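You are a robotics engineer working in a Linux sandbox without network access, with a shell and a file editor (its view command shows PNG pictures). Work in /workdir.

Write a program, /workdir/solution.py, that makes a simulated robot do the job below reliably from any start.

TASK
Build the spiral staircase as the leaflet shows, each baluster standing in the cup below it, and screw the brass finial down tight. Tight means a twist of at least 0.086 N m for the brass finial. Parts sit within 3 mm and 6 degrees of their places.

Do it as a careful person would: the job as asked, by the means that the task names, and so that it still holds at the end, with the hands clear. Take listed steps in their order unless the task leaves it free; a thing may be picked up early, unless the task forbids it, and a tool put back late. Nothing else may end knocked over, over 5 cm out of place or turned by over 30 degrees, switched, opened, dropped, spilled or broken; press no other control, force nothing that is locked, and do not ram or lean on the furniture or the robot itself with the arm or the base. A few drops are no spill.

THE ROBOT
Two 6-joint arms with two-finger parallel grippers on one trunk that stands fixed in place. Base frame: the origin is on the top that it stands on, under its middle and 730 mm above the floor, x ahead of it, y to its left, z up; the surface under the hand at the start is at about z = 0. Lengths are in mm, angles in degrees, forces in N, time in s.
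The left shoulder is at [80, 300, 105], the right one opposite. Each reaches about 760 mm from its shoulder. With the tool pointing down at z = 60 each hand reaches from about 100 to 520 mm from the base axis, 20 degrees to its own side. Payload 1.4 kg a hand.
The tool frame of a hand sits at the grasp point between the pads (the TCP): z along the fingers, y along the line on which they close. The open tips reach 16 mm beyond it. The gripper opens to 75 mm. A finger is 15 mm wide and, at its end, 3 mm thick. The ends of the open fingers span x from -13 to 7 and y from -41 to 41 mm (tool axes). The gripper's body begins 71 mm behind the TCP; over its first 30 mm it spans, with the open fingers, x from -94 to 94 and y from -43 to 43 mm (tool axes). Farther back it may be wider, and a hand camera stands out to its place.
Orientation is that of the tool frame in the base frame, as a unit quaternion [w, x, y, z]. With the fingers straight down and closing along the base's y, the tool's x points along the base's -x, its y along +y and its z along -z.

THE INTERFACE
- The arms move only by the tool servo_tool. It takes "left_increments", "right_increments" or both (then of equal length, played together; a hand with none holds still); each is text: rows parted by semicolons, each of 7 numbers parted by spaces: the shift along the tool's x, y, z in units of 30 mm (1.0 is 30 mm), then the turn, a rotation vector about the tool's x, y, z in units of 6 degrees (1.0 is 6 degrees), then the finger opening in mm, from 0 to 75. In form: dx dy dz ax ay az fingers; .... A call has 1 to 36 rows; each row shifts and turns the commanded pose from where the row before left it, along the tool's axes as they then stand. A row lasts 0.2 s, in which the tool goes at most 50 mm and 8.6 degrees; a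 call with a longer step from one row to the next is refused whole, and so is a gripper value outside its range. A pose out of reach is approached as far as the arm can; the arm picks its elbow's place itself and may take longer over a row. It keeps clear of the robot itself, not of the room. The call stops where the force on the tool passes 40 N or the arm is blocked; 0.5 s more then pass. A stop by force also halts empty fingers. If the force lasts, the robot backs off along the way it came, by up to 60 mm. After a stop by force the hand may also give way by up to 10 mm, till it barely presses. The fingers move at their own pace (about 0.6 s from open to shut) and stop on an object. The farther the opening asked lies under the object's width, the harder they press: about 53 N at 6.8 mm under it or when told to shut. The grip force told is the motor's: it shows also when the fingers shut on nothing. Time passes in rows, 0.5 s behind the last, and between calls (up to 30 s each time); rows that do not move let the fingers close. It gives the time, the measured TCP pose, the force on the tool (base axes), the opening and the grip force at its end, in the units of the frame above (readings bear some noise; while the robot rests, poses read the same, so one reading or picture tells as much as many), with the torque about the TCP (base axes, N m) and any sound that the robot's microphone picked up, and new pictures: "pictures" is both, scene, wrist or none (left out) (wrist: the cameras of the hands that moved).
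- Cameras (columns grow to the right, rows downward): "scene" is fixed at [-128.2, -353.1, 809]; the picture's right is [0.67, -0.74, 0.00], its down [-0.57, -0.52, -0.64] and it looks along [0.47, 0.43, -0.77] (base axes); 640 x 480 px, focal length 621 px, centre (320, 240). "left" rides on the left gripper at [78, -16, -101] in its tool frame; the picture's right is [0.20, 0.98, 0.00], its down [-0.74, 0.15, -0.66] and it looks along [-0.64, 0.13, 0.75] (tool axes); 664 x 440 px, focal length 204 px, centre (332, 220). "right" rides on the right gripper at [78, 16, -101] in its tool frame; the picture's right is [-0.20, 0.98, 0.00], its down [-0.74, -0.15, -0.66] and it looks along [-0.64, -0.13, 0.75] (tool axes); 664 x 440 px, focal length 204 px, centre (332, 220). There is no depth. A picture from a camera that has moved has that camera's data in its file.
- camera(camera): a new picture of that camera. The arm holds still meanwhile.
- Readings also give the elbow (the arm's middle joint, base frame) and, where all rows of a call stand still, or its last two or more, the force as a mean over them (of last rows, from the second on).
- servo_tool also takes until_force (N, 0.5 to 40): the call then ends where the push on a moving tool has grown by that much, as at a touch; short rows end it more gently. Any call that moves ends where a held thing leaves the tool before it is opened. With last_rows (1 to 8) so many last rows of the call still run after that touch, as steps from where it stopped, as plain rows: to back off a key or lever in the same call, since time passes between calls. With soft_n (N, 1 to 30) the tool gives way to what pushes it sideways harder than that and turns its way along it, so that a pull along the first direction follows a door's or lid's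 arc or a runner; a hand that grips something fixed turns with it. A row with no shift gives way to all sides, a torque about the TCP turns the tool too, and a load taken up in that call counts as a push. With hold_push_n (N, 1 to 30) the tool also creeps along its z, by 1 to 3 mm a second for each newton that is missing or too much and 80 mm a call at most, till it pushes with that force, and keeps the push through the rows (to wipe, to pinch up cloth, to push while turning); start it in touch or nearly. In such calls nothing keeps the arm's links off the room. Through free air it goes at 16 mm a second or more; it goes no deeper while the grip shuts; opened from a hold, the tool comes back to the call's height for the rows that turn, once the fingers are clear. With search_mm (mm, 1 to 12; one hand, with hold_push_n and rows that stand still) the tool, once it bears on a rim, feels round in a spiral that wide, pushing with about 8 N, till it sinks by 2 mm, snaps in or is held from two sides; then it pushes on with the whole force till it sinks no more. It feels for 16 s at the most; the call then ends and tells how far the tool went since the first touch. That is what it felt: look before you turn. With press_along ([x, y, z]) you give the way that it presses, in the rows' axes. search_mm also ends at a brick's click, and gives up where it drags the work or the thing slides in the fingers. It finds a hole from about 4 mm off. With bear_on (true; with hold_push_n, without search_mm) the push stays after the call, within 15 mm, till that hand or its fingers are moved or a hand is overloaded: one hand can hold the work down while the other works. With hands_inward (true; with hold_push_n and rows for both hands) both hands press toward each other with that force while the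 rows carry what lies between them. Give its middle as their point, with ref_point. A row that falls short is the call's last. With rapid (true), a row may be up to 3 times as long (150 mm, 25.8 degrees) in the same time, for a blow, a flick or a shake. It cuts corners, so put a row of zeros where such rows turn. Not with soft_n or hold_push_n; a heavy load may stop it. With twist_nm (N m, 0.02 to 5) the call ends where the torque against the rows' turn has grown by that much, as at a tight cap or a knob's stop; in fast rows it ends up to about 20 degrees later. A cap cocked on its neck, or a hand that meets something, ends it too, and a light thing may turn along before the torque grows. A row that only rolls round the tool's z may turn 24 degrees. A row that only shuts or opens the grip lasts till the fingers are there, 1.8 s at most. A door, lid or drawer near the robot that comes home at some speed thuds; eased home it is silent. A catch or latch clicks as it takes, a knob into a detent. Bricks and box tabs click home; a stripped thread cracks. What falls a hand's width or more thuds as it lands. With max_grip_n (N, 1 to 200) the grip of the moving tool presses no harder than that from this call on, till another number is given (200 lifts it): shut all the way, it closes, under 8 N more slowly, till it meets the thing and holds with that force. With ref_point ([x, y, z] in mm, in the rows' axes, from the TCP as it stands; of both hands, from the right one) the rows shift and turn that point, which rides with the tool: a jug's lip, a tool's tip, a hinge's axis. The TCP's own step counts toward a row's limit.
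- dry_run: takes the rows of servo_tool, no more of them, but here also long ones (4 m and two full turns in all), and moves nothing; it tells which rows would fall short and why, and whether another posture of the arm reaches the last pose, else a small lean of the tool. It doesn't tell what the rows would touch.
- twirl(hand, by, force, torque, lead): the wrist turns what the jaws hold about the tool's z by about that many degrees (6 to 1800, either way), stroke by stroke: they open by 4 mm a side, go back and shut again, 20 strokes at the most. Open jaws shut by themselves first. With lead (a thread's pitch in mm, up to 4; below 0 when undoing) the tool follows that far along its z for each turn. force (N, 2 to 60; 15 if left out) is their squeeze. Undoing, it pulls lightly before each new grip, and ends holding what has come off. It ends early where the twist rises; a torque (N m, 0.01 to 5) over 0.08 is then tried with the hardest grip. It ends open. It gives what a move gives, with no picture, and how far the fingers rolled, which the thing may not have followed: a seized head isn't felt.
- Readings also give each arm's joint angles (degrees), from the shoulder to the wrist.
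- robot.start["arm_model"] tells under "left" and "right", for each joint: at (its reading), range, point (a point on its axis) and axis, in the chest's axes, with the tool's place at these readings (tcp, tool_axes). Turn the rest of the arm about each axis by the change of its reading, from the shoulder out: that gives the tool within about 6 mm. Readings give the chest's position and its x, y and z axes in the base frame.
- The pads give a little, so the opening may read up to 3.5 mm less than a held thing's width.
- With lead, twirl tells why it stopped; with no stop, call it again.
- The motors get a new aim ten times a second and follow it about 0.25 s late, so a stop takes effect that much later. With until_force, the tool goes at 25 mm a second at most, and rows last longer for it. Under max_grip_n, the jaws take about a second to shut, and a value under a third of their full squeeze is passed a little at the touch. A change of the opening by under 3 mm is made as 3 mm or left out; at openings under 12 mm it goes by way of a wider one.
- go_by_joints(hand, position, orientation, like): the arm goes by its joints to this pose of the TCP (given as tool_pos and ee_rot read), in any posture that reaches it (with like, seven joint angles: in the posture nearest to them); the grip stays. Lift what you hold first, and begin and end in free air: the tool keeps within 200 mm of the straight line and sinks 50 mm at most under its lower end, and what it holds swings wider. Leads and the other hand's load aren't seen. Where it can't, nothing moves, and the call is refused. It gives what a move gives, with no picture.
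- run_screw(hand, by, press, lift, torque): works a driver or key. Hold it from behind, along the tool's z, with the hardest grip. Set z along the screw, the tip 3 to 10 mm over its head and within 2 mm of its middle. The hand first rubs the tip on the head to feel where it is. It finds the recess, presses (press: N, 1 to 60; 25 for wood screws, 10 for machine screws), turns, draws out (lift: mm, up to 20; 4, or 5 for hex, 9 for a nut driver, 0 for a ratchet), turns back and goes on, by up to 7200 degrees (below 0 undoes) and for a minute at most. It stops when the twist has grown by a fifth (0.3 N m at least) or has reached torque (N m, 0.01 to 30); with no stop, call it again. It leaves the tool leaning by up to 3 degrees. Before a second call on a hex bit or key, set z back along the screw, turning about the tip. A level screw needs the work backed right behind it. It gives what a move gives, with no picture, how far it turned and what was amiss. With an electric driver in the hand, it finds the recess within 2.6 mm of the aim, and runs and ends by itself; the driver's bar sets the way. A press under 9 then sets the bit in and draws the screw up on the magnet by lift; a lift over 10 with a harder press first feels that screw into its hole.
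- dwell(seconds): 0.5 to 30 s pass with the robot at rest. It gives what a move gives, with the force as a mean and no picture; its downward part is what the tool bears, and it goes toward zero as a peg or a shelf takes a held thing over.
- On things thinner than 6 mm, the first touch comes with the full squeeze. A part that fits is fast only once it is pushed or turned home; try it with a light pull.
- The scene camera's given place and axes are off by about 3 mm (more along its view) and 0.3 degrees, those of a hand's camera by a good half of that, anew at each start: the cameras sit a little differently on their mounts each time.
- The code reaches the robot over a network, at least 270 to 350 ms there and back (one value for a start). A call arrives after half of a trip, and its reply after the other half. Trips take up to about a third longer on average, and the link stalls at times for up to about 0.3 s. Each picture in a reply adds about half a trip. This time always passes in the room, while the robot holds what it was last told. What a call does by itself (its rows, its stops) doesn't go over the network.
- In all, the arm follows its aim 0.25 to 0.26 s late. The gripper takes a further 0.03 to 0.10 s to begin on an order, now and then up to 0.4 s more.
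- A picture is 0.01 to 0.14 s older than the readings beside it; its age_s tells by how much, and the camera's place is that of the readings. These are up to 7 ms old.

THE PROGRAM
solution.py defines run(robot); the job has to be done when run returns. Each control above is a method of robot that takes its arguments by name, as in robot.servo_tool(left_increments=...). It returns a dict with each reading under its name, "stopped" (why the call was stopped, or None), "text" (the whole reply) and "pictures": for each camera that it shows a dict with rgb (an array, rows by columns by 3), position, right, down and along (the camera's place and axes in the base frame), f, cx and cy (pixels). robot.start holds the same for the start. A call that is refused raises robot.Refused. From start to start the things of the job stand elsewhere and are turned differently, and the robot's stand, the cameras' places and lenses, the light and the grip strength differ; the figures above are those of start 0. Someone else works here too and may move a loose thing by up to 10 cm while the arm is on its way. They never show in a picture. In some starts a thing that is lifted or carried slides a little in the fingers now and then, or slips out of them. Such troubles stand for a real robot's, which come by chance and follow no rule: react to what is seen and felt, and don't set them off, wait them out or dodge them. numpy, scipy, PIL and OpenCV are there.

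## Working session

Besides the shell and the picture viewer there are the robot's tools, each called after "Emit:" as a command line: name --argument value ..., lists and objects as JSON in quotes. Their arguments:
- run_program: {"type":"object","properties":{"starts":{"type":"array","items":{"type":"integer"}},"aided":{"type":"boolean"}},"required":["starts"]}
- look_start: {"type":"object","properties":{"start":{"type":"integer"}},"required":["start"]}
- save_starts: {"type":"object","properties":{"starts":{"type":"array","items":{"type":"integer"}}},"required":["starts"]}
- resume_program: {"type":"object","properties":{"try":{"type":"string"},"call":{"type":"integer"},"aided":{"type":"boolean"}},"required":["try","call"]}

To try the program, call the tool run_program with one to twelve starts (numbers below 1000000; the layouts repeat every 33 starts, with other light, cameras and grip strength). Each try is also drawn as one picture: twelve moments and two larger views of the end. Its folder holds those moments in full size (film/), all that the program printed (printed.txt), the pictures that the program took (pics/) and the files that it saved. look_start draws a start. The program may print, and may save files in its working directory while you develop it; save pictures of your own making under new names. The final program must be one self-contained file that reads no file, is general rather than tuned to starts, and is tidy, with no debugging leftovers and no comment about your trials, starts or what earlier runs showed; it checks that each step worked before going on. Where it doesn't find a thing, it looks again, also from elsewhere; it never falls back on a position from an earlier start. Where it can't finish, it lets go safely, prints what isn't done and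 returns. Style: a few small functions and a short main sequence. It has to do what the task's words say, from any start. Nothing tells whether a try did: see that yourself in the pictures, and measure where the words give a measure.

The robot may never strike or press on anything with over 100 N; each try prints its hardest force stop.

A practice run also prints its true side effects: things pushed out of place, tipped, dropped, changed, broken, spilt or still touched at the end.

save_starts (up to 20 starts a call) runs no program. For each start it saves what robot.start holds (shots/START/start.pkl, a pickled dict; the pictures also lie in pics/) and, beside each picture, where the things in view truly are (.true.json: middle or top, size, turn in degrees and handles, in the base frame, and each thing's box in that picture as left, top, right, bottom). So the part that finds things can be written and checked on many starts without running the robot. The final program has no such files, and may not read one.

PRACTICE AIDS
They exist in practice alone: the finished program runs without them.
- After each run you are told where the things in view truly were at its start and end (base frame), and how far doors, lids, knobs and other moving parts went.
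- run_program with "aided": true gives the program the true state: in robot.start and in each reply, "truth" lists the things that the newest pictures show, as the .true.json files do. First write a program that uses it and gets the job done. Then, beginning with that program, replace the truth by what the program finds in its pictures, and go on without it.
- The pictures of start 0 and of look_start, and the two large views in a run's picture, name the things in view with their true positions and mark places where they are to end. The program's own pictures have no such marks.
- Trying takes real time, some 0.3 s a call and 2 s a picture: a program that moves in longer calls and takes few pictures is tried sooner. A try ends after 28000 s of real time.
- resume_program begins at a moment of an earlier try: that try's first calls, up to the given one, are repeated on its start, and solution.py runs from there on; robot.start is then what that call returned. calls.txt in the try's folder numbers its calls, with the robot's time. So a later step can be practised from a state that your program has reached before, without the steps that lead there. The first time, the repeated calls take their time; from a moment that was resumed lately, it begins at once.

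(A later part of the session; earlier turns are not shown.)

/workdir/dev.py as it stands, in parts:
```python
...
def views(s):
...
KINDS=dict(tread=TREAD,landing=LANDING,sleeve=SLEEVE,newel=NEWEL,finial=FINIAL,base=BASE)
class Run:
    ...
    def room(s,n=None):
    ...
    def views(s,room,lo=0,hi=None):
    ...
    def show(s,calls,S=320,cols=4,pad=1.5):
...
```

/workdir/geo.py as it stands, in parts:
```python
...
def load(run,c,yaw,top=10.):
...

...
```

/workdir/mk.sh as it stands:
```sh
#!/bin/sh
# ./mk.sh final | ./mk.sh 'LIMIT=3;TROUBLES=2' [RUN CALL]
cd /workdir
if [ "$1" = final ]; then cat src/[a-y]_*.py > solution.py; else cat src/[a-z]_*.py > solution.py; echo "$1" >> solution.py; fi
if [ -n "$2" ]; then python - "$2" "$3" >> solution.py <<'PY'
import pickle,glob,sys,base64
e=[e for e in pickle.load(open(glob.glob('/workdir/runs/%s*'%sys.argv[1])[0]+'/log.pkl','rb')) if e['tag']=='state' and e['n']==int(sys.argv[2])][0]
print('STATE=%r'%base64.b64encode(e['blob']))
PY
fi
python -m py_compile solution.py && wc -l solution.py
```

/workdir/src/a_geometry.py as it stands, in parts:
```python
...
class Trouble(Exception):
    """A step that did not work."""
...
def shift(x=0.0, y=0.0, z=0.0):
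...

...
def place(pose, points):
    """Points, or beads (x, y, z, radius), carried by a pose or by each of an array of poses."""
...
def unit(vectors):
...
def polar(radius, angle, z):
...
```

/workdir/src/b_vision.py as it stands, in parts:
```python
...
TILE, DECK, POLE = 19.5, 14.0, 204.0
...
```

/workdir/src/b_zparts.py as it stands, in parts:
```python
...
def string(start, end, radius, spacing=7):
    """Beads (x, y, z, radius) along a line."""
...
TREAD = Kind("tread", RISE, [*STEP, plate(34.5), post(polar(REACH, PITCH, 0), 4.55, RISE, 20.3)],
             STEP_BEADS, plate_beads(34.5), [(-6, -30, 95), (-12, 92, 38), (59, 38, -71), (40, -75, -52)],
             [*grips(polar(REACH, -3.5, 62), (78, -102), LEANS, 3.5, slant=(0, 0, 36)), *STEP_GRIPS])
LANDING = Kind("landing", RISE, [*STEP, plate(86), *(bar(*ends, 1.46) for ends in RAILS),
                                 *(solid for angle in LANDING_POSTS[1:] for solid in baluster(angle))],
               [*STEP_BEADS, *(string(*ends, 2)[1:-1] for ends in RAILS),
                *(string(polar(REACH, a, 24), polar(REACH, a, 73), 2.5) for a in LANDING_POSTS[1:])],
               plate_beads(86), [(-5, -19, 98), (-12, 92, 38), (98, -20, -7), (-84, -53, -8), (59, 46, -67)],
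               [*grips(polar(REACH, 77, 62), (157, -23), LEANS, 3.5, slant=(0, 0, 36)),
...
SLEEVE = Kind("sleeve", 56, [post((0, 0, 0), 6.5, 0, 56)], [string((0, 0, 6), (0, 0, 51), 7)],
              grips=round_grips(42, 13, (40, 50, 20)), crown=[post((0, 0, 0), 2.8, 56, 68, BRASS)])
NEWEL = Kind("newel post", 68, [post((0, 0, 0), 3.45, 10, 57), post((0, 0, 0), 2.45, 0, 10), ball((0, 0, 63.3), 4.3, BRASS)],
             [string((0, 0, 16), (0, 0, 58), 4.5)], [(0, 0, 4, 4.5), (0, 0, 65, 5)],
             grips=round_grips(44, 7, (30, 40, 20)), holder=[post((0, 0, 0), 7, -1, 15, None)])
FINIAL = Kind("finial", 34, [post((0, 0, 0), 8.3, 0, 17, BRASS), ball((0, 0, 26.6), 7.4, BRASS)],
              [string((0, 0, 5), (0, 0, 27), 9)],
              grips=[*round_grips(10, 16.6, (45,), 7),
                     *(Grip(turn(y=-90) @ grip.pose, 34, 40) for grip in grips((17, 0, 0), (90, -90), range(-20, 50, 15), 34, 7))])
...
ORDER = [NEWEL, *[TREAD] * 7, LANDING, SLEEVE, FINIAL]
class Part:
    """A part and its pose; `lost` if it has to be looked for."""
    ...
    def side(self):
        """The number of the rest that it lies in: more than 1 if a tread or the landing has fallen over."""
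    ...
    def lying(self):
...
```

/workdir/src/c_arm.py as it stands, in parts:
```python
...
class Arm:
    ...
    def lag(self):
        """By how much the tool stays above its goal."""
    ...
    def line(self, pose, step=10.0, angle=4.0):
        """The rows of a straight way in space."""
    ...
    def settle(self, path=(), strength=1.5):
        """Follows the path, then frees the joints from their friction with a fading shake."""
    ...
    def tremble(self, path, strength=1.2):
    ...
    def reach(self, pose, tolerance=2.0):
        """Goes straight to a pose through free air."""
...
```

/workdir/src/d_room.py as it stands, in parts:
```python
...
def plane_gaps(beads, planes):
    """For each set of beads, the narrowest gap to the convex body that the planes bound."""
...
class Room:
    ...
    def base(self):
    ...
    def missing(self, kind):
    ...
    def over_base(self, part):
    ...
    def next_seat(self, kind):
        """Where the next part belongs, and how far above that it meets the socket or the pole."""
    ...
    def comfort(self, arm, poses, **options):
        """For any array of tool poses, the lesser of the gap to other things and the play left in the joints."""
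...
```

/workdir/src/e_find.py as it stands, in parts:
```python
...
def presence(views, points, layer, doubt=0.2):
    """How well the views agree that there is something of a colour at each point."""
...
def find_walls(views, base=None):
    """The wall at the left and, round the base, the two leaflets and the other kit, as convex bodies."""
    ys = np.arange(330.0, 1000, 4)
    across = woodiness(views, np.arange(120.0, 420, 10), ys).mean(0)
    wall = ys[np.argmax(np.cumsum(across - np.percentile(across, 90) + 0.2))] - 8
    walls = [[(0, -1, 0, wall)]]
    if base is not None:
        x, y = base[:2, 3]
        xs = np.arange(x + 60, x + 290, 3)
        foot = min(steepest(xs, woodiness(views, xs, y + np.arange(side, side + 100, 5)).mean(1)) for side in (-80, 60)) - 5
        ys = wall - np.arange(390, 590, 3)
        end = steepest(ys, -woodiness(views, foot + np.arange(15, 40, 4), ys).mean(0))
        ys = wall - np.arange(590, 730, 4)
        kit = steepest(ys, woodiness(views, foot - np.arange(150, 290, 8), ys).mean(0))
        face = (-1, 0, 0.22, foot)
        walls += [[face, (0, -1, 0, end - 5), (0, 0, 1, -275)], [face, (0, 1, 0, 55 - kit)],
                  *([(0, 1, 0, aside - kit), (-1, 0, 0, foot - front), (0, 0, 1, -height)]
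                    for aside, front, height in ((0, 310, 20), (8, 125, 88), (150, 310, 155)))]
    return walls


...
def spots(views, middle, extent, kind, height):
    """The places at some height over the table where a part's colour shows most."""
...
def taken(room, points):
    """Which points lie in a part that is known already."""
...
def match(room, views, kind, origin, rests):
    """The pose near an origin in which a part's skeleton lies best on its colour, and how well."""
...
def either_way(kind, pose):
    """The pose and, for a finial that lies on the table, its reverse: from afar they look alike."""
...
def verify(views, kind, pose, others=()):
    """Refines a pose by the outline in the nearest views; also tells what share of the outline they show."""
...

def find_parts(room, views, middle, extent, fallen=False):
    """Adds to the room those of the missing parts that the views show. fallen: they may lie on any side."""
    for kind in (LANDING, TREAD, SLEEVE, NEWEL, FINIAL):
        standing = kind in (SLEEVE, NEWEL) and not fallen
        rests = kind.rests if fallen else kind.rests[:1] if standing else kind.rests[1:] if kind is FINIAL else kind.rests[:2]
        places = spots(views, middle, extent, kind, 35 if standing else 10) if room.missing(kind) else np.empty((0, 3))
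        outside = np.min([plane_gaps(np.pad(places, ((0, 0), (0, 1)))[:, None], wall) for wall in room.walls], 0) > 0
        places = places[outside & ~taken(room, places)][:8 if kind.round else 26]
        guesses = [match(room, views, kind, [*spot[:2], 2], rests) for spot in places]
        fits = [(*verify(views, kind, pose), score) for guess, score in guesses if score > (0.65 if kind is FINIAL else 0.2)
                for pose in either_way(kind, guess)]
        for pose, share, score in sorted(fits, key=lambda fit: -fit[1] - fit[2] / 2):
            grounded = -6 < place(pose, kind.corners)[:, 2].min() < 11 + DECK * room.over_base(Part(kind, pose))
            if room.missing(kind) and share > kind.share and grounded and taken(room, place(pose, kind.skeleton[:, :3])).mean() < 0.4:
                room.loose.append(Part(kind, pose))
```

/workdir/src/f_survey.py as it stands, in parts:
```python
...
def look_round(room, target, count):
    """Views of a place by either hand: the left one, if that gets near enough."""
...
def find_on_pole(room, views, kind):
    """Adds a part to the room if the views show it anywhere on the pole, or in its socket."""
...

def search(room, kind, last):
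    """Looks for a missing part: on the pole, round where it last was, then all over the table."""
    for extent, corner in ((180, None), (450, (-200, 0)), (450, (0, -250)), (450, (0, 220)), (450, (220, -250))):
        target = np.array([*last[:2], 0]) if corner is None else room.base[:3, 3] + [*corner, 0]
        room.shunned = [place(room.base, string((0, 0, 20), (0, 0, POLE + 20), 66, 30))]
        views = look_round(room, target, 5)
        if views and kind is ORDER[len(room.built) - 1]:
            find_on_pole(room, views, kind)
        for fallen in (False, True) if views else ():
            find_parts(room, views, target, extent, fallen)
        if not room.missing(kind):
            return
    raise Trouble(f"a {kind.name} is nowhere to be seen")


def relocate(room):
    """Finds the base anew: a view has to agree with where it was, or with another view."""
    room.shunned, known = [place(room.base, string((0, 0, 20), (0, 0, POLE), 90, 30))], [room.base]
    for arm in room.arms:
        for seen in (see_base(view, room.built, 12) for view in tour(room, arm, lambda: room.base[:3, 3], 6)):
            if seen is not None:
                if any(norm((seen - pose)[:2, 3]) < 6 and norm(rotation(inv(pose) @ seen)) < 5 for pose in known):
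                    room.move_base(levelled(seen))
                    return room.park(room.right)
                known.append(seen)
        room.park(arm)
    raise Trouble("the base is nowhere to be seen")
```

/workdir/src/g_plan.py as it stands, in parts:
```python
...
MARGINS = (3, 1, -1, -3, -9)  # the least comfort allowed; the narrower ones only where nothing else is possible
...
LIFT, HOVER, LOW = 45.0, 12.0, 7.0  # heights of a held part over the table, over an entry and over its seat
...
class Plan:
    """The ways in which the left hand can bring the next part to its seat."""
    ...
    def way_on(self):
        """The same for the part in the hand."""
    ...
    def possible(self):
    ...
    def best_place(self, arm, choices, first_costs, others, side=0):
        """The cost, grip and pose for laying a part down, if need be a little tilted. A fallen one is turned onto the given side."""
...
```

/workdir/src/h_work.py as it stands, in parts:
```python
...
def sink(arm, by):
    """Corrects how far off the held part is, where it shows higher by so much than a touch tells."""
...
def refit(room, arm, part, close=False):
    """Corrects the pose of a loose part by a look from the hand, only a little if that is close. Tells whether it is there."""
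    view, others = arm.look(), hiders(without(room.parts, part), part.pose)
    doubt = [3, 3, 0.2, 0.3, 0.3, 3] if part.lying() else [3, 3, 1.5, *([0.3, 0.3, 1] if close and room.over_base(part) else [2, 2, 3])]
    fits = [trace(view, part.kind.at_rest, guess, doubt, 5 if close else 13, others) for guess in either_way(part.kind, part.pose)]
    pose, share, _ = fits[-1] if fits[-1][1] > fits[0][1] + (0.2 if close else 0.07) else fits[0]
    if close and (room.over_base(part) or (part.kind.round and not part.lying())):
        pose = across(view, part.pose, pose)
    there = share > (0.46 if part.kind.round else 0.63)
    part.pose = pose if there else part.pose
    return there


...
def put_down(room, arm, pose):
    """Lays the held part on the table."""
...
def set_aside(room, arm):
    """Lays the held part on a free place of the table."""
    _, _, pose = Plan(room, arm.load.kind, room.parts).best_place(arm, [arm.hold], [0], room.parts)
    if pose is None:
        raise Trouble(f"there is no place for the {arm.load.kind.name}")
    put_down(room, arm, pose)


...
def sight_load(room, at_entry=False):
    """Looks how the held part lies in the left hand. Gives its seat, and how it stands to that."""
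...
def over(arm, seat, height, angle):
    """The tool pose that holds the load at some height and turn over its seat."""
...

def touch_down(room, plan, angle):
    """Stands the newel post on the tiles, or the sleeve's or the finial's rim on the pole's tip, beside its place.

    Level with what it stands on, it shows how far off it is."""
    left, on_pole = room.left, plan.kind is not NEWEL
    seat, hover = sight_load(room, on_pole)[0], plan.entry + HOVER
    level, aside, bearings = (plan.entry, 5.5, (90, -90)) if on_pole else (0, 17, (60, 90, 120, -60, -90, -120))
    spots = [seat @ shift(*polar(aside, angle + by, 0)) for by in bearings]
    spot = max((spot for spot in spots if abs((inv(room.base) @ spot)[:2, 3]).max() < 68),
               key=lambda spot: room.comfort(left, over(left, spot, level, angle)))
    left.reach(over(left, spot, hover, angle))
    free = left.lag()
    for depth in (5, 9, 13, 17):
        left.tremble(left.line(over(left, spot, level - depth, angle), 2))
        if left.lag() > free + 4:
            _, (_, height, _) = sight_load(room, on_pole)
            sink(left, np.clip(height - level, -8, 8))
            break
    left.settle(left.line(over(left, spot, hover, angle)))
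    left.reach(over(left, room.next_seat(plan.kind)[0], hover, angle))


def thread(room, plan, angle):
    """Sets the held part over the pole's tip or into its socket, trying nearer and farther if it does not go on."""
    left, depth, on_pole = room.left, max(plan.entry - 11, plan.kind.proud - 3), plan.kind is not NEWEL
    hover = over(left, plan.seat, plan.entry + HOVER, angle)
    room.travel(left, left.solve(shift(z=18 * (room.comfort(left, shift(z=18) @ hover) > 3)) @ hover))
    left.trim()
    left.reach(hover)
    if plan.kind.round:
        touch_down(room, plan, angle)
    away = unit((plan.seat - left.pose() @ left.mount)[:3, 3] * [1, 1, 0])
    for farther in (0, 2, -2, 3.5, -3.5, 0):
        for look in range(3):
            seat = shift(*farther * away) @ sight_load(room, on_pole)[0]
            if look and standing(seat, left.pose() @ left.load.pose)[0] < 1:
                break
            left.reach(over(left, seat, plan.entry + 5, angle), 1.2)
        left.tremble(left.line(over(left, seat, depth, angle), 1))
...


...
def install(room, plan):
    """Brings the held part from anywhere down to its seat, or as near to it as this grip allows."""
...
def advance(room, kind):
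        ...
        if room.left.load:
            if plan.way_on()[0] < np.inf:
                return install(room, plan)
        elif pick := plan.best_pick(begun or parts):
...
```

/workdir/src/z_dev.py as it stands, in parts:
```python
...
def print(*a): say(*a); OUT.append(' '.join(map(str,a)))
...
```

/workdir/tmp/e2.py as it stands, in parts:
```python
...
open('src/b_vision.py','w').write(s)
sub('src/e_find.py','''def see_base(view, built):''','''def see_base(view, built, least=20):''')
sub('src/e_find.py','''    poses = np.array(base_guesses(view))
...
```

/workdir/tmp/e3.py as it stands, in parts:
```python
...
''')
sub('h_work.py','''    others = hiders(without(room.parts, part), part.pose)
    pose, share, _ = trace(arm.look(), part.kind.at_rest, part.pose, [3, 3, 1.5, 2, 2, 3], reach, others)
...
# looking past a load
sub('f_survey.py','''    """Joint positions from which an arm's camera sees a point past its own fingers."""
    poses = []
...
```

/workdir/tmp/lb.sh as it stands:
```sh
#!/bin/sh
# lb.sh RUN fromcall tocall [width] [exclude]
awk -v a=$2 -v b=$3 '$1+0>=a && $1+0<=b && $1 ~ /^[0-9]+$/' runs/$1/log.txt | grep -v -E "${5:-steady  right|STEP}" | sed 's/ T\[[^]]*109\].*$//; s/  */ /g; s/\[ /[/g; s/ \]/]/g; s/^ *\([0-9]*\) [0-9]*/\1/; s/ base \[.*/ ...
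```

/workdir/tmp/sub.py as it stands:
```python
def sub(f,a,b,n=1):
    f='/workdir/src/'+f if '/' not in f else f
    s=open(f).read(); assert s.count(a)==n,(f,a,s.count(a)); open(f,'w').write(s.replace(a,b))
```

```bash
cd /workdir && cat > tmp/e1.py <<'E'
exec(open('/workdir/tmp/sub.py').read())
sub('e_find.py','''        face = (-1, 0, 0.22, foot)
        walls += [[face, (0, -1, 0, end - 5), (0, 0, 1, -275)], [face, (0, 1, 0, 55 - kit)],
                  *([(0, 1, 0, aside - kit), (-1, 0, 0, foot - front), (0, 0, 1, -height)]
                    for aside, front, height in ((0, 310, 20), (8, 125, 88), (150, 310, 155)))]''',
'''        face = (-0.93, 0, 0.37, 0.93 * foot)
        walls += [[face, (0, -1, 0, end - 5), (0, 0, 1, -275)], [face, (0, 1, 0, 55 - kit)],
                  *([(0, 1, 0, aside - kit), (-1, 0, 0, foot - front), (1, 0, 0, 20 - foot), (0, 0, 1, -height)]
                    for aside, front, height in ((0, 310, 20), (20, 115, 88), (150, 310, 155)))]''')
sub('h_work.py','''            if plan.way_on()[0] < np.inf:
                return install(room, plan)''','''            if plan.way_on()[0] < np.inf or (room.margin <= 1 and not room.left.threaded and plan.possible()):
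                return install(room, plan)''')
sub('h_work.py','''    _, _, pose = Plan(room, arm.load.kind, room.parts).best_place(arm, [arm.hold], [0], room.parts)
    if pose is None:
        raise Trouble(f"there is no place for the {arm.load.kind.name}")
    put_down(room, arm, pose)''','''    for room.margin in MARGINS[:-1]:
        _, _, pose = Plan(room, arm.load.kind, room.parts).best_place(arm, [arm.hold], [0], room.parts)
        if pose is not None:
            return put_down(room, arm, pose)
    raise Trouble(f"there is no place for the {arm.load.kind.name}")''')
sub('h_work.py','''    if close and (room.over_base(part) or (part.kind.round and not part.lying())):''','''    if (close and room.over_base(part)) or (part.kind.round and not part.lying()):''')
E
python tmp/e1.py; grep -n "found; missing\|search\|Trouble" runs/041_start30/log.txt | cut -c1-140 | head -40
```

```text
3:  82   210    found; missing ['tread']
4:  94   273    found; missing ['tread']
5: 106   314    found; missing ['tread']
6: 119   360    found; missing ['tread']
7: 132   406    found; missing ['tread']
39: 178   545 search  tread [346.3 252.2  14. ]
40: 209   635    found; missing ['tread']
41: 209   635    found; missing ['tread']
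42: 228   695    found; missing ['tread']
43: 228   695    found; missing ['tread']
44: 246   764    found; missing ['tread']
45: 246   764    found; missing ['tread']
46: 266   835    found; missing ['tread']
47: 266   835    found; missing ['tread']
48: 288   914    found; missing ['tread']
49: 288   914    found; missing ['tread']
50: 288   914 Trouble: a tread is nowhere to be seen.
55: 293   937 search  tread [347.8 250.4  14. ]
56: 311   984    found; missing ['tread']
57: 311   984    found; missing ['tread']
58: 329  1044    found; missing []
59: 329  1044    found; missing []
185: 660  1985 Trouble: the tread is not where it was.
190: 665  1996 search  tread [352.8 -46.5  49.1]
191: 683  2043    found; missing ['tread']
192: 683  2043    found; missing ['tread']
193: 703  2109    found; missing []
194: 703  2109    found; missing []
197: 707  2126 Trouble: the tread is not where it was.
202: 713  2144 search  tread [455.2 115.7  50.6]
203: 732  2199    found; missing ['tread']
204: 732  2199    found; missing ['tread']
205: 750  2254    found; missing ['tread']
206: 750  2254    found; missing ['tread']
207: 768  2316    found; missing ['tread']
208: 768  2316    found; missing ['tread']
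209: 786  2375    found; missing ['tread']
210: 786  2375    found; missing ['tread']
211: 804  2432    found; missing ['tread']
212: 804  2432    found; missing ['tread']
```

```bash
cd /workdir && grep -n "found; missing \[\]" runs/04[01]_start*/log.txt | awk -F: '{print $1,$3}' | cut -c1-80 | awk '{print $1,$2}' | uniq | tr '\n' ';' | cut -c1-2500; echo; grep -c search runs/04[01]_start*/log.txt | tr '\n' ' '
```

```text
runs/040_start0/log.txt 98;runs/040_start0/log.txt 811;runs/040_start0/log.txt 1283;runs/040_start0/log.txt 1375;runs/040_start0/log.txt 1547;runs/040_start1/log.txt 81;runs/040_start1/log.txt 564;runs/040_start11/log.txt 86;runs/040_start11/log.txt 750;runs/040_start14/log.txt 80;runs/040_start2/log.txt 522;runs/040_start21/log.txt 91;runs/040_start4/log.txt 93;runs/040_start5/log.txt 84;runs/040_start7/log.txt 86;runs/040_start8/log.txt 81;runs/040_start8/log.txt 424;runs/040_start8/log.txt 564;runs/040_start9/log.txt 95;runs/040_start9/log.txt 590;runs/040_start9/log.txt 610;runs/041_start0/log.txt 86;runs/041_start0/log.txt 499;runs/041_start0/log.txt 744;runs/041_start0/log.txt 781;runs/041_start0/log.txt 812;runs/041_start0/log.txt 859;runs/041_start0/log.txt 888;runs/041_start0/log.txt 929;runs/041_start0/log.txt 960;runs/041_start1/log.txt 81;runs/041_start1/log.txt 583;runs/041_start1/log.txt 758;runs/041_start1/log.txt 938;runs/041_start22/log.txt 86;runs/041_start22/log.txt 363;runs/041_start23/log.txt 76;runs/041_start23/log.txt 150;runs/041_start23/log.txt 602;runs/041_start26/log.txt 83;runs/041_start27/log.txt 85;runs/041_start27/log.txt 666;runs/041_start27/log.txt 710;runs/041_start28/log.txt 77;runs/041_start28/log.txt 607;runs/041_start29/log.txt 130;runs/041_start30/log.txt 329;runs/041_start30/log.txt 703;runs/041_start30/log.txt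 829;runs/041_start30/log.txt 972;runs/041_start30/log.txt 1024;runs/041_start30/log.txt 1296;runs/041_start30/log.txt 1348;runs/041_start30/log.txt 1437;runs/041_start31/log.txt 80;runs/041_start32/log.txt 82;runs/041_start32/log.txt 435;runs/041_start32/log.txt 541;runs/041_start32/log.txt 591;runs/041_start32/log.txt 641;runs/041_start32/log.txt 673;runs/041_start32/log.txt 710;runs/041_start32/log.txt 736;runs/041_start6/log.txt 99;runs/041_start6/log.txt 463;runs/041_start6/log.txt 604;runs/041_start6/log.txt 796;

runs/040_start0/log.txt:10 runs/040_start1/log.txt:1 runs/040_start11/log.txt:1 runs/040_start14/log.txt:0 runs/040_start2/log.txt:1 runs/040_start21/log.txt:0 runs/040_start4/log.txt:0 runs/040_start5/log.txt:0 runs/040_start6/log.txt:0 runs/040_start7/log.txt:0 runs/040_start8/log.txt:4 runs/040_start9/log.txt:2 runs/041_start0/log.txt:8 runs/041_start1/log.txt:3 runs/041_start22/log.txt:1 runs/041_start23/log.txt:2 runs/041_start26/log.txt:0 runs/041_start27/log.txt:2 runs/041_start28/log.txt:1 runs/041_start29/log.txt:0 runs/041_start30/log.txt:12 runs/041_start31/log.txt:0 runs/041_start32/log.txt:7 runs/041_start6/log.txt:3 
```

```bash
cd /workdir && cat > tmp/s52.py <<'E'
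import sys; A=sys.argv[1:]; sys.argv=sys.argv[:1]
exec(open('tmp/plan.py').read())
import re
CE={TREAD:(29.5,6.4,36.5),LANDING:(29.5,21,36.5),SLEEVE:(0,0,28),NEWEL:(0,0,34),FINIAL:(0,0,17)}
NM={v:k for k,v in KINDS.items()}
for run in A:
    R=Run(run); lines=open(R.dir+'/log.txt').read().split('\n'); cur=None; out=[]
    for l in lines:
        m=re.match(r'\s*(\d+)\s+\d+ search\s+(\w+)( post)? \[(.*)\]',l)
        if m: cur=[int(m[1]),KINDS[m[2]],np.array(m[4].split(),float),int(m[1]),0]
        m=re.match(r'\s*(\d+)\s+\d+\s+found; missing',l)
        if m and cur and int(m[1])>cur[3]:
            n=int(m[1]); s0=max(e['n'] for e in R.L if e['tag']=='state' and e['n']<=cur[0]); room=R.room(s0)
            room.loose=[p for p in room.loose if not p.lost]; V=R.views(room,cur[3]+1,n); kind=cur[1]
            T=[t for v in V for t in R.V[v.n]['truth'] if NM[kind] in t['name']]
            mid,ext=(cur[2][:2],180) if cur[4]==0 else (room.base[:2,3]+[(-200,0),(0,-250),(0,220),(220,-250)][cur[4]-1],450)
            cur[3]=n; cur[4]+=1
            if not V: continue
            for fallen in (False,True):
                standing_=kind in (SLEEVE,NEWEL) and not fallen
                rests = kind.rests if fallen else kind.rests[:1] if standing_ else kind.rests[1:] if kind is FINIAL else kind.rests[:2]
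                places=spots(V,mid,ext,kind,35 if standing_ else 10)
                outside = np.min([plane_gaps(np.pad(places, ((0, 0), (0, 1)))[:, None], wall) for wall in room.walls], 0) > 0
                places = places[outside & ~taken(room, places)][:8 if kind.round else 26]
                for spot in places:
                    g,sc=match(room,V,kind,[*spot[:2],2],rests)
                    if sc<=(0.65 if kind is FINIAL else 0.2): continue
                    for p in either_way(kind,g):
                        pose,sh=verify(V,kind,p)
                        grounded = -6 < place(pose, kind.corners)[:, 2].min() < 11 + DECK * room.over_base(Part(kind, pose))
                        if sh>kind.share-0.03 and grounded and taken(room, place(pose, kind.skeleton[:, :3])).mean() < 0.4:
                            c=place(pose,CE[kind]); d=min([norm(c-t['centre']) for t in T] or [999]); pr=presence(V,place(pose,kind.skeleton[:,:3]),kind.colour)
                            print(run,n,NM[kind],'F' if fallen else 'S','TRUE ' if d<15 else 'false','d%.0f'%d,'share %.2f score %.2f after %.2f min %.2f q25 %.2f'%(sh,sc,pr.mean(),pr.min(),np.percentile(pr,25)),c.round(),'nV',len(V),flush=True)
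E
export OMP_NUM_THREADS=1; (timeout 560 python tmp/s52.py 041_start30 > tmp/o1.txt 2>&1 &) ; timeout 560 python tmp/s52.py 041_start0 041_start1 041_start22 041_start23 041_start27 041_start28 041_start32 041_start6 040_start0 040_start8 040_start9 > tmp/o2.txt 2>&1; sleep 5; cut -c1-150 tmp/o1.txt | head -70; echo; wc -l tmp/o2.txt
```

```text
041_start30 703 tread S false d121 share 0.72 score 0.53 after 0.42 min 0.18 q25 0.33 [464. 186.  37.] nV 5
041_start30 768 tread F TRUE  d7 share 0.63 score 0.29 after 0.28 min 0.02 q25 0.08 [545. -83.  34.] nV 5
041_start30 829 tread S false d175 share 0.59 score 0.36 after 0.34 min 0.16 q25 0.23 [526. 181.  40.] nV 5
041_start30 972 tread S false d84 share 0.64 score 0.60 after 0.60 min 0.28 q25 0.51 [423. 245.  49.] nV 5
041_start30 972 tread F false d84 share 0.64 score 0.60 after 0.60 min 0.28 q25 0.51 [423. 245.  49.] nV 5
041_start30 1024 tread S false d65 share 0.62 score 0.65 after 0.65 min 0.30 q25 0.55 [263. 248.  35.] nV 5
041_start30 1024 tread S false d102 share 0.60 score 0.55 after 0.45 min 0.19 q25 0.35 [442. 228.  37.] nV 5
041_start30 1024 tread F false d65 share 0.62 score 0.65 after 0.65 min 0.30 q25 0.55 [263. 248.  35.] nV 5
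041_start30 1024 tread F false d102 share 0.60 score 0.55 after 0.45 min 0.19 q25 0.35 [442. 228.  37.] nV 5
041_start30 1076 tread S false d225 share 0.61 score 0.42 after 0.32 min 0.08 q25 0.24 [346. 451.  40.] nV 5
041_start30 1076 tread F false d225 share 0.61 score 0.42 after 0.32 min 0.08 q25 0.24 [346. 451.  40.] nV 5
041_start30 1348 tread S false d30 share 0.59 score 0.61 after 0.54 min 0.07 q25 0.40 [299. 246.  46.] nV 5
041_start30 1348 tread S false d59 share 0.62 score 0.21 after 0.16 min 0.03 q25 0.06 [506. -51.  49.] nV 5
041_start30 1348 tread F false d30 share 0.59 score 0.61 after 0.54 min 0.07 q25 0.40 [299. 246.  46.] nV 5
041_start30 1401 tread S false d223 share 0.61 score 0.30 after 0.29 min 0.14 q25 0.20 [347. 455.  40.] nV 5
041_start30 1437 tread S false d240 share 0.62 score 0.34 after 0.28 min 0.04 q25 0.20 [379. 470.  47.] nV 5
041_start30 1437 tread F false d241 share 0.63 score 0.34 after 0.25 min 0.03 q25 0.17 [381. 471.  46.] nV 5

57 tmp/o2.txt
```

```bash
cd /workdir && cut -c1-125 tmp/o2.txt | awk '!s[$1 $2 $5 $8 $10]++'
```

```text
041_start0 499 tread S TRUE  d6 share 0.83 score 0.38 after 0.34 min 0.05 q25 0.25 [ 611. -126.   34.] nV 5
041_start0 744 sleeve F false d45 share 0.61 score 0.64 after 0.52 min 0.43 q25 0.48 [291.  90.  11.] nV 5
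041_start0 744 sleeve F false d48 share 0.59 score 0.64 after 0.63 min 0.56 q25 0.58 [296.  81.   9.] nV 5
041_start0 744 sleeve F false d193 share 0.72 score 0.52 after 0.48 min 0.43 q25 0.46 [461. -28.   7.] nV 5
041_start0 744 sleeve F false d189 share 0.75 score 0.52 after 0.44 min 0.37 q25 0.42 [459. -23.  12.] nV 5
041_start0 781 sleeve F false d185 share 0.59 score 0.63 after 0.54 min 0.20 q25 0.35 [495. 174.  13.] nV 5
041_start0 781 sleeve F false d210 share 0.60 score 0.40 after 0.33 min 0.25 q25 0.29 [511.  15.   3.] nV 5
041_start0 859 sleeve F false d156 share 0.64 score 0.60 after 0.58 min 0.47 q25 0.53 [476.  80.  11.] nV 5
041_start0 859 sleeve F false d233 share 0.69 score 0.42 after 0.41 min 0.32 q25 0.36 [523. -13.  11.] nV 5
041_start0 888 sleeve F false d179 share 0.61 score 0.56 after 0.53 min 0.48 q25 0.50 [490.  44.   9.] nV 5
041_start0 888 sleeve F false d193 share 0.66 score 0.52 after 0.42 min 0.38 q25 0.40 [511. 150.  12.] nV 5
041_start0 929 sleeve F false d121 share 0.65 score 0.65 after 0.67 min 0.47 q25 0.56 [410.  28.   1.] nV 5
041_start0 929 sleeve F false d153 share 0.73 score 0.65 after 0.64 min 0.61 q25 0.63 [469.  66.   7.] nV 5
041_start0 960 sleeve S false d83 share 0.68 score 0.57 after 0.63 min 0.56 q25 0.57 [403. 137.  38.] nV 5
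041_start0 960 sleeve F false d57 share 0.59 score 0.71 after 0.63 min 0.53 q25 0.58 [284. 139.  13.] nV 5
041_start1 583 tread S TRUE  d5 share 0.90 score 0.59 after 0.58 min 0.18 q25 0.38 [142. 227.  34.] nV 5
041_start1 583 tread F TRUE  d5 share 0.90 score 0.60 after 0.58 min 0.18 q25 0.38 [142. 227.  34.] nV 5
041_start1 938 finial S TRUE  d3 share 0.75 score 0.82 after 0.70 min 0.51 q25 0.69 [186. 591.   6.] nV 5
041_start1 938 finial S TRUE  d5 share 0.86 score 0.82 after 0.79 min 0.74 q25 0.75 [185. 597.   9.] nV 5
041_start22 363 tread S false d123 share 0.62 score 0.42 after 0.37 min 0.26 q25 0.31 [468.  25.  40.] nV 5
041_start23 150 tread S TRUE  d6 share 0.83 score 0.61 after 0.50 min 0.15 q25 0.29 [ 426. -133.   41.] nV 5
041_start23 602 tread F TRUE  d6 share 0.84 score 0.42 after 0.42 min 0.14 q25 0.20 [  46. -107.   27.] nV 5
041_start27 666 finial S TRUE  d4 share 0.78 score 0.88 after 0.59 min 0.45 q25 0.48 [134. 220.   9.] nV 5
041_start27 666 finial S TRUE  d4 share 0.65 score 0.88 after 0.77 min 0.66 q25 0.73 [131. 218.  10.] nV 5
041_start27 666 finial F TRUE  d4 share 0.77 score 0.87 after 0.58 min 0.43 q25 0.48 [134. 220.   9.] nV 5
041_start27 666 finial F TRUE  d4 share 0.62 score 0.87 after 0.78 min 0.68 q25 0.73 [131. 218.  10.] nV 5
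041_start27 710 finial S TRUE  d5 share 0.71 score 0.88 after 0.76 min 0.64 q25 0.70 [132. 221.   8.] nV 5
041_start27 710 finial S TRUE  d5 share 0.70 score 0.88 after 0.81 min 0.70 q25 0.80 [130. 218.  12.] nV 5
041_start27 710 finial F TRUE  d5 share 0.66 score 0.88 after 0.82 min 0.72 q25 0.80 [130. 218.  12.] nV 5
041_start28 607 tread S TRUE  d6 share 0.93 score 0.44 after 0.31 min 0.10 q25 0.17 [ 563. -117.   34.] nV 5
041_start32 435 tread S TRUE  d11 share 0.89 score 0.30 after 0.27 min 0.10 q25 0.17 [552.  -6.  35.] nV 5
041_start6 604 tread S false d30 share 0.95 score 0.31 after 0.30 min 0.03 q25 0.19 [661. -51.  37.] nV 5
041_start6 796 finial S false d28 share 0.70 score 0.70 after 0.44 min 0.30 q25 0.40 [288. -59.  14.] nV 5
040_start0 1547 finial S false d240 share 0.68 score 0.72 after 0.43 min 0.37 q25 0.40 [383. -21.  14.] nV 5
040_start0 1547 finial S false d239 share 0.67 score 0.72 after 0.44 min 0.36 q25 0.40 [380. -17.   9.] nV 5
040_start0 1643 finial S false d262 share 0.58 score 0.66 after 0.18 min 0.15 q25 0.17 [457. -20.  17.] nV 5
040_start8 424 tread S false d249 share 0.69 score 0.35 after 0.38 min 0.07 q25 0.16 [392. 351.  37.] nV 5
040_start8 564 tread S false d137 share 0.59 score 0.44 after 0.40 min 0.17 q25 0.26 [534. 151.  38.] nV 5
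040_start8 564 tread F TRUE  d9 share 0.63 score 0.68 after 0.74 min 0.28 q25 0.68 [357. 196.  21.] nV 5
040_start9 590 tread S TRUE  d11 share 0.91 score 0.41 after 0.39 min 0.23 q25 0.30 [ 594. -191.   35.] nV 5
040_start9 610 tread S TRUE  d13 share 0.91 score 0.49 after 0.44 min 0.23 q25 0.34 [ 595. -193.   35.] nV 5
```

```bash
cd /workdir && python - <<'E'
import glob,re
for f in sorted(glob.glob('runs/04[01]_start*/log.txt')):
    L=open(f).read().split('\n'); out=[]
    for i,l in enumerate(L):
        if ' touch_down' in l:
            kind=[x for x in L[:i] if 'STEP' in x][-1].split()[4]
            s=[x for x in L[i+1:i+4]]
            m=[re.search(r'sight \[\s*(\S+)\s+(\S+)\s+(\S+?)\s*\].*lag\[\s*(\S+)\s+(\S+)\s+(\S+?)\s*\]',x) for x in s]
            if m[1]: out.append('%s h%s lag%s'%(kind[0],m[1][3],m[1][6]))
    print(f[5:17],*out,sep=' | ')
E
```

```text
040_start0/l | n h0.1 lag4.7 | s h67.4 lag5.5 | f h12.7 lag6.1
040_start1/l | n h-0. lag3.4
040_start11/ | n h0.9 lag5.6 | s h67.5 lag6. | f h11.1 lag5.
040_start14/ | n h0.5 lag5.5 | s h68.3 lag6.5 | f h11.9 lag5.
040_start2/l | n h0.6 lag5.6 | s h68.5 lag5.2 | f h10.8 lag7.8
040_start21/ | n h0.9 lag5. | s h68.2 lag5. | f h10.9 lag3.9
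040_start4/l | n h-5.8 lag5.6 | s h66.8 lag6.5 | f h10.4 lag7.6
040_start5/l | n h0.2 lag4.7 | s h66.8 lag3.8 | f h11.2 lag8.
040_start6/l
040_start7/l | n h0.4 lag4.9 | s h67.9 lag6. | f h9.6 lag3.7
040_start8/l | n h-0.1 lag4.7
040_start9/l | n h0.3 lag4.7 | s h67.2 lag4.7 | f h10.2 lag6.3
041_start0/l | n h-0.4 lag7.9 | s h80.7 lag0.1
041_start1/l | n h0.2 lag5.2 | s h67.5 lag6. | f h11.2 lag5.1
041_start22/ | n h-1.1 lag4. | s h68.7 lag10.3 | f h11. lag7.3
041_start23/ | n h-0.1 lag5. | s h68.4 lag5.7 | f h11.6 lag4.9
041_start26/ | n h-0.3 lag4.5 | s h82.9 lag1.5 | f h11.1 lag4.6
041_start27/ | n h0.9 lag5.6 | s h68. lag5. | f h11.4 lag8.7
041_start28/ | n h1.7 lag6.7 | s h68.1 lag5.3 | f h13.2 lag4.7 | f h14.3 lag6.7
041_start29/ | n h-0.5 lag5. | s h70.2 lag7.3 | f h11.3 lag4.7
041_start30/ | n h0.8 lag5.7
041_start31/ | n h1.1 lag6.2 | s h66.7 lag8.8 | f h14.8 lag5.5 | f h11.6 lag4.4 | f h10.5 lag3.6
041_start32/ | n h0.6 lag5.8
041_start6/l | n h1.1 lag5.6 | s h68.2 lag5.4 | f h11.8 lag8.2
```

```bash
cd /workdir && grep -n -A22 "STEP 10" runs/041_start26/log.txt | head -40 | cut -c1-190; grep -n -A22 "STEP 10" runs/041_start0/log.txt | head -24 | cut -c1-190
```

```text
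201: 529  1449 STEP 10 sleeve cpu 99 mem 220
202- 529  1449 take  left sleeve@[200. 122.   3.] 0/50 False
203- 533  1459    refit True sleeve [202.1 124.   32. ] y7 T[192 120  33] y-90 t0 lag[-1.  -1.4 -0.6] Ls0.81
204- 535  1464    refit True sleeve [202.7 122.2  32.1] y7 T[192 120  33] y-90 t0 lag[-1.2  0.1 -0.9] Ls0.82
205- 537  1469    refit True sleeve [201.8 121.7  31.9] y6 T[192 120  33] y-90 t0 lag[-0.2  0.3  0.7] Ls0.84
206- 543  1487    took hand[0.  0.3 0.8][-0.5  0.  -0. ] w11.2 Ls0.94
207: 543  1487 STEP 10 sleeve cpu 100 mem 220
208- 543  1487 thread   15.0
209- 548  1506 touch_down   15.0
210- 549  1506    sight [ 1.2  0.5 83. ] a15.1 hand[-0.   0.1  0.5][-0.2  1.2  0. ] w11.2 lag[-0.4  0.3 -0.4] Ls0.91 Lr0.93 base [312.5 114.6] T[304 113 109] y-167 t0
211- 557  1535    sight [ 1.5 -0.4 82.9] a15.2 hand[-0.1  0.1  0.3][-0.5  1.7  0. ] w11.2 lag[ 0.4 -0.2  1.5] Ls0.88 Lr0.92 base [312.5 114.6] T[304 113 109] y-167 t0
212- 559  1539    sight [-0.6 -0.5 70.4] a15.0 hand[-0.1  0.   0.3][-0.6  1.5  0. ] w11.2 lag[ 0.3 -0.5 -1. ] Ls0.85 Lr0.89 base [312.5 114.6] T[304 113 109] y-167 t0
213- 561  1546    sight [ 2.6  0.2 66.5] a15.3 hand[-0.1  0.2  0.4][-0.4  1.6  0. ] w11.2 lag[1.1 1.  9.4] Ls0.85 Lr0.89 base [312.5 114.6] T[304 113 109] y-167 t0
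214- 563  1550    sight [ 3.2  1.6 82.2] a15.0 hand[0.4 0.2 1.8][-0.1  0.4 -0. ] w11.2 lag[ 0.7  0.3 -0.2] Ls0.89 Lr0.92 base [312.5 114.6] T[304 113 109] y-167 t0
215- 567  1562    sight [-0.5 -0.5 66.8] a15.1 hand[-0.1  0.2  0.4][-0.4  1.7  0. ] w11.2 lag[-0.2  0.1  0. ] Ls0.81 Lr0.93 base [312.5 114.6] T[304 113 109] y-167 t0
216- 569  1566    sight [ 2.1  1.3 76.2] a15.0 hand[0.4 0.2 1.9][-0.1  0.3 -0. ] w11.2 lag[-0.6  0.5  0.3] Ls0.95 Lr0.90 base [312.5 114.6] T[304 113 109] y-167 t0
217- 571  1574    sight [ 2.   1.2 56.2] a15.3 hand[ 0.1 -0.   0.9][-0.5  1.1  0. ] w11.2 lag[0.7 0.4 1.6] Ls0.89 Lr0.98 base [312.5 114.6] T[304 113 109] y-167 t0
218- 571  1574 lower  [312.5 114.6 150. ] ..
219- 577  1587    lags -1 2 2 4 0 way [[57.0, 15.0], [7.0, 15.0]]
220- 577  1587 set_home  15.0
221- 578  1587    sight [-0.   0.1  8.2] a14.6 hand[-4.  -0.6  2.1][-0.8  2.  -0.1] w11.2 lag[2.6 0.3 0.7] Ls0.82 Ll0.86 base [312. 112.] T[304 113 109] y-167 t0
222- 582  1599    accept True [ 0.  -0.   0.8] [ 0.2 -0.  14.7] sleeve [312.3 114.9 178.7] y13 T[304 113 179] y-99 t0 Ls1.00 Ll0.88
223- 582  1599 STEP 11 finial cpu 102 mem 220
224- 582  1599 take  left finial@[214. 372.  10.] b0/75 False
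225- 587  1612    refit True finial [227.7 366.4   9.8] y176 T[221 364   9] y67 t93 lag[-0.4 -0.3 -0.3] Lf0.72 Lf0.56
226- 589  1617    refit True finial [228.2 367.1   9.6] y174 T[221 364   9] y67 t93 lag[-1.1 -0.   0.3] Lf0.73 Lf0.52
227- 591  1622    refit True finial [228.7 367.2   9.4] y172 T[221 364   9] y67 t93 lag[-0.2 -0.3 -0.3] Lf0.82 Lf0.47
228- 598  1644    took hand[ 1.8 -0.2 -0.2][-0.5 -0.1 -0.1] w16.6 Lf0.85
229- 598  1644 STEP 11 finial cpu 102 mem 220
238: 648  1792 STEP 10 sleeve cpu 125 mem 246
239- 648  1792 take  left sleeve@[242. 121.   6.] 0/50 False
240- 652  1802    refit True sleeve [237.7 121.2  37.1] y24 T[242 120  33] y-90 t0 lag[-0.1 -0.3 -1.9] Ls0.78
241- 654  1808    refit True sleeve [237.  119.3  35.8] y23 T[242 120  33] y-90 t0 lag[ 0.1  1.7 -1. ] Ls0.83
242- 656  1812    refit True sleeve [234.9 117.8  36. ] y21 T[242 120  33] y-90 t0 lag[-1.6 -0.1 -1.7] Ls0.89
243- 662  1831    took hand[-1.1 -0.6 -0.6][ 0.2 -0.7 -0.2] w11.3 Ls0.91
244: 662  1831 STEP 10 sleeve cpu 126 mem 246
245- 662  1831 thread   -140.0
246- 666  1848 touch_down   -140.0
247- 667  1848    sight [-1.3  0.3 82.1] a220.1 hand[-0.6 -0.7  0.6][ 0.4 -1.  -0.1] w11.3 lag[-0.3  0.6 -1.5] Ls0.90 Lr0.87 base [372.9 126.3] T[373 125 109] y-83 t0
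248- 676  1882    sight [-0.8 -0.2 80.7] a219.8 hand[-0.5 -0.7  0.8][ 0.8 -3.5 -0.1] w11.3 lag[-0.6 -0.8  0.1] Ls0.98 Lr0.93 base [372.9 126.3] T[373 125 109] y-83 t0
249- 680  1893    sight [-0.   0.3 72.7] a220.0 hand[-0.6 -0.7  0.8][ 0.6 -1.5 -0.2] w11.3 lag[0.4 0.2 0.4] Ls1.00 Lr0.89 base [372.9 126.3] T[373 125 109] y-83 t0
250- 682  1901    sight [-1.8 -0.8 57.9] a219.7 hand[-0.8 -0.7  0. ][ 0.7 -2.4 -0.2] w11.3 lag[ 1.  -1.3  1.4] Ls0.98 Lr0.96 base [372.9 126.3] T[373 125 109] y-83 t0
251- 682  1901 lower  [372.9 126.3 150. ] ..
252- 688  1914    lags 6 -1 0 -0 -2 way [[57.0, -140.0], [7.0, -140.0]]
253- 688  1914 set_home  -140.0
254- 689  1914 Trouble: the sleeve has turned in the fingers.
255- 689  1914 steady  left
256- 690  1917 steady  right
257: 691  1918 STEP 10 sleeve cpu 127 mem 246
258- 692  1918 Trouble: the sleeve has turned in the fingers.
259- 692  1918 steady  left
260- 693  1921 steady  right
261: 694  1922 STEP 10 sleeve cpu 128 mem 246
```

```bash
cd /workdir && cat > tmp/e1.py <<'E'
exec(open('/workdir/tmp/sub.py').read())
s=open('/workdir/src/h_work.py').read()
a=s[s.index('def touch_down('):s.index('def thread(')]
b='''def away(arm, seat):
    """The level direction in which an arm's camera looks at a seat."""
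    return unit((seat - arm.pose() @ arm.mount)[:3, 3] * [1, 1, 0])


def touch_down(room, plan, angle):
    """Stands the newel post on the tiles, or the sleeve's or the finial's rim on the pole's tip, beside its place.

    Level with what it stands on, it shows how far off it is."""
    left, on_pole = room.left, plan.kind is not NEWEL
    seat, hover = sight_load(room, on_pole)[0], plan.entry + HOVER
    level, aside, bearings = (plan.entry, 5.5, (90, -90)) if on_pole else (0, 17, (60, 90, 120, -60, -90, -120))
    spots = [seat @ shift(*polar(aside, angle + by, 0)) for by in bearings]
    spots = sorted((spot for spot in spots if abs((inv(room.base) @ spot)[:2, 3]).max() < 68),
                   key=lambda spot: -room.comfort(left, over(left, spot, level, angle)))
    for spot in [shift(*farther * away(left, seat)) @ spot for farther in (0, -7, 7) for spot in spots[:1 + on_pole]]:
        left.reach(over(left, spot, hover, angle))
        free = left.lag()
        for depth in (5, 9, 13, 17):
            left.tremble(left.line(over(left, spot, level - depth, angle), 2))
            if left.lag() > free + 4:
                _, (_, height, _) = sight_load(room, on_pole)
                left.settle(left.line(over(left, spot, hover, angle)))
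                sink(left, np.clip(height - level, -8, 8))
                return left.reach(over(left, room.next_seat(plan.kind)[0], hover, angle))
        left.settle(left.line(over(left, spot, hover, angle)))
    raise Trouble(f"the {plan.kind.name} meets nothing where it belongs")


'''
sub('h_work.py',a,b)
sub('h_work.py','''    away = unit((plan.seat - left.pose() @ left.mount)[:3, 3] * [1, 1, 0])
''','')
sub('h_work.py','shift(*farther * away) @ sight_load','shift(*farther * away(left, plan.seat)) @ sight_load')
sub('e_find.py','''def find_parts(room, views, middle, extent, fallen=False):
    """Adds to the room those of the missing parts that the views show. fallen: they may lie on any side."""''','''def find_parts(room, views, middle, extent, fallen=False, surplus=0.0):
    """Adds to the room those of the missing parts that the views show.

    fallen: they may lie on any side; surplus: how much more of their outline than usual has to show."""''')
sub('e_find.py','''            if room.missing(kind) and share > kind.share and grounded and taken(room, place(pose, kind.skeleton[:, :3])).mean() < 0.4:
                room.loose.append(Part(kind, pose))''','''            apart = taken(room, place(pose, kind.skeleton[:, :3])).mean() < 0.4
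            if room.missing(kind) and share > kind.share + surplus and grounded and apart:
                room.loose.append(Part(kind, pose))''')
s=open('/workdir/src/f_survey.py').read()
a=s[s.index('def search('):s.index('def relocate(')]
b='''def search(room, kind, last):
    """Looks for a missing part: on the pole, round where it last was, then all over the table. A doubtful find comes last."""
    seen = []
    for extent, corner in ((180, None), (450, (-200, 0)), (450, (0, -250)), (450, (0, 220)), (450, (220, -250))):
        target = np.array([*last[:2], 0]) if corner is None else room.base[:3, 3] + [*corner, 0]
        room.shunned = [place(room.base, string((0, 0, 20), (0, 0, POLE + 20), 66, 30))]
        views = look_round(room, target, 5)
        seen += [(views, target, extent)] * bool(views)
        if views and kind is ORDER[len(room.built) - 1]:
            find_on_pole(room, views, kind)
        for fallen in (False, True) if views else ():
            find_parts(room, views, target, extent, fallen, 0.14)
        if not room.missing(kind):
            return
    for _, target, extent in seen[:2]:
        find_parts(room, [view for views, _, _ in seen for view in views], target, extent, True)
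    if room.missing(kind):
        raise Trouble(f"a {kind.name} is nowhere to be seen")


'''
sub('f_survey.py',a,b)
E
python tmp/e1.py; sh tmp/lb.sh 041_start27 640 720 170 | head -70
```

```text
641 relocate 
648 search finial [135 216 6]
666 found; missing []
666 found; missing []
666 restage left finial@[132 204 10] b-180/-135 [185 481 13]
666 take left finial@[132 204 10] b-180/-135
670 refit True finial [133 223 8] y-72 T[134 216 9] y82 t93 lag[-0 2 -0] Lf0.59 Lf0.57 Lf0.62 Lf0.37
673 refit True finial [133 222 8] y-67 T[134 216 9] y82 t93 lag[-0 -0 2] Lf0.59 Lf0.40
678 !! servo_tool stopped in row 1 (left hand): the force on the tool passed its limit at 40 N (the readings {}
678 Trouble: the left arm was stopped: stopped in row 1 (left hand): the force on the tool passed its limit at 40 N (the readings are from after the stop); the commanded 
678 steady left
682 relocate 
692 search finial [133 221 9]
710 found; missing []
710 found; missing []
710 restage left finial@[131 204 10] b-180/-135 [114 522 12]
710 take left finial@[131 204 10] b-180/-135
714 refit True finial [133 223 8] y-134 T[134 216 9] y82 t93 lag[-0 -0 -0] Lf0.52 Lf0.48 Lf0.63 Lf0.46
718 refit True finial [132 223 8] y-137 T[134 216 9] y82 t93 lag[0 1 3] Lf0.63 Lf0.36
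```

```bash
cd /workdir && sh tmp/lb.sh 041_start27 625 645 170 | head -30; sh tmp/lb.sh 041_start27 718 760 170 | head -30; sed -n '670,680p' runs/041_start27/calls.txt | cut -c1-200; cat tmp/s47.py; ls runs/041_start27 | head
```

```text
626 sight [0 -0 58] a-69 hand[-0 0 -0][-1 0 0] w11 lag[0 0 1] Ls0.96 Lr1.00
626 lower [359 332 150] ..
632 lags 3 3 6 6 6 way [[57.0, -70], [7.0, -70]]
632 set_home -70.0
633 sight [0 0 11] a-70 hand[-2 -0 -0][-1 0 -0] w11 lag[1 1 4] Ls0.98 Ll0.82
637 accept True [0 -0 1] [0 1 -70] sleeve [359 333 178] y11 T[360 329 179] y-147 t0 Ls0.92 Ll0.83
639 Trouble: neither hand can get at the next finial.
639 steady left
641 relocate 
718 refit True finial [132 223 8] y-137 T[134 216 9] y82 t93 lag[0 1 3] Lf0.63 Lf0.36
726 took hand[2 0 0][0 -0 0] w16 Lf0.62
726 put_down left [114 522 12]
736 refit True finial [134 521 8] y-9 T[135 520 9] y-95 t93 lag[1 2 3] Lf0.76 Lf0.56
736 take left finial@[117 525 8] b0/90 False
741 refit True finial [133 524 8] y20 T[135 520 9] y-95 t93 lag[0 0 -0] Lf0.80 Lf0.43
743 refit True finial [132 523 8] y47 T[135 520 9] y-95 t93 lag[0 -0 -0] Lf0.77 Lf0.43
745 refit True finial [132 524 8] y-1 T[135 520 9] y-95 t93 lag[0 -1 -1] Lf0.76 Lf0.56
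751 took hand[0 0 -0][0 -0 0] w16 Lf0.84
751 thread -80.0
757 touch_down -80.0
758 sight [0 0 24] a-80 hand[0 0 -1][0 -0 0] w16 lag[-0 -0 1] Lf0.67 Ls0.48
670 1834.2 s camera
671 1838.5 s servo_tool
672 1841.9 s servo_tool
673 1842.2 s camera
674 1846.1 s servo_tool
675 1849.5 s servo_tool
676 1853.0 s servo_tool
677 1857.0 s servo_tool
678 1858.1 s servo_tool
679 1859.4 s dwell
680 1861.0 s servo_tool
import sys; A=sys.argv[1:]; sys.argv=sys.argv[:1]
exec(open('tmp/plan.py').read())
for name,n in zip(A[::2],A[1::2]):
    R=Run(name); room=R.room(int(n)); kind=ORDER[len(room.built)-1]
    for a in room.arms: a.aim=a.solve(tool(a.root+polar(180,20*a.side,250),20*a.side,35))
    print(name,room.n,'foot %.0f end %.0f kit %.0f'%(room.walls[1][0][3],room.walls[1][1][3],-room.walls[3][0][3]))
    for part in [p for p in room.loose if p.kind is kind]:
        P=part.pose; print(' ',kind.name,part.middle().round(),round(bearing(P[:3,0])))
        for arm in room.arms:
            G=[g for g in kind.grips+SPARE_GRIPS*(not kind.round) if fits_round(kind,g)]; out=[]
            for g in G:
                T=np.array([backed(P@g.pose,d) for d in (0,18,36)]+[shift(z=45)@P@g.pose]); q=arm.solve(T); ga=room.gaps(arm,q,opening=g.opening,parts=without(room.parts,part)); out.append((round(min(ga.min(),2*slack(q).min()-4)),gname(g),round(slack(q).min()),np.minimum(ga.min(0),99).round().astype(int).tolist()))
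            for o in sorted(out,key=lambda o:-o[0])[:3]: print('   ',arm.name[0],*o)
calls.txt
film
film.png
log.pkl
log.txt
pics
printed.txt
solution.py
```

```bash
cd /workdir && cp -r src bak/src_042 && ./mk.sh 'LIMIT=99;TROUBLES=12' && export OMP_NUM_THREADS=1 && timeout 500 python tmp/fake.py 0 2>&1 | tail -3 | cut -c1-200; timeout 200 python tmp/s51.py 2>&1 | cut -c1-300 | tail -3
```

```text
2094 solution.py
  38     0 study  left .. 10
 102     0 Not done: the left camera does not make out the base.

presence [0.53 0.05 0.04 0.07 0.06 0.31 0.36 0.41 0.44 0.48 0.49 0.54 0.5  0.4  0.34 0.31 0.27] 0.32884868141017654
153 57 [(np.int64(10), array([ 552., -115.,   10.]), np.False_, np.int64(0)), (np.int64(85), array([ 522., -154.,   10.]), np.False_, np.int64(27)), (np.int64(13), array([522., -61.,  10.]), np.True_, np.int64(0))] [ 560.7  -114.75    1.62]
0.33229499371516175 [ 559.87 -116.65    2.85] 88.81801945953127 0.839196867429739 0.8156596807081691
```

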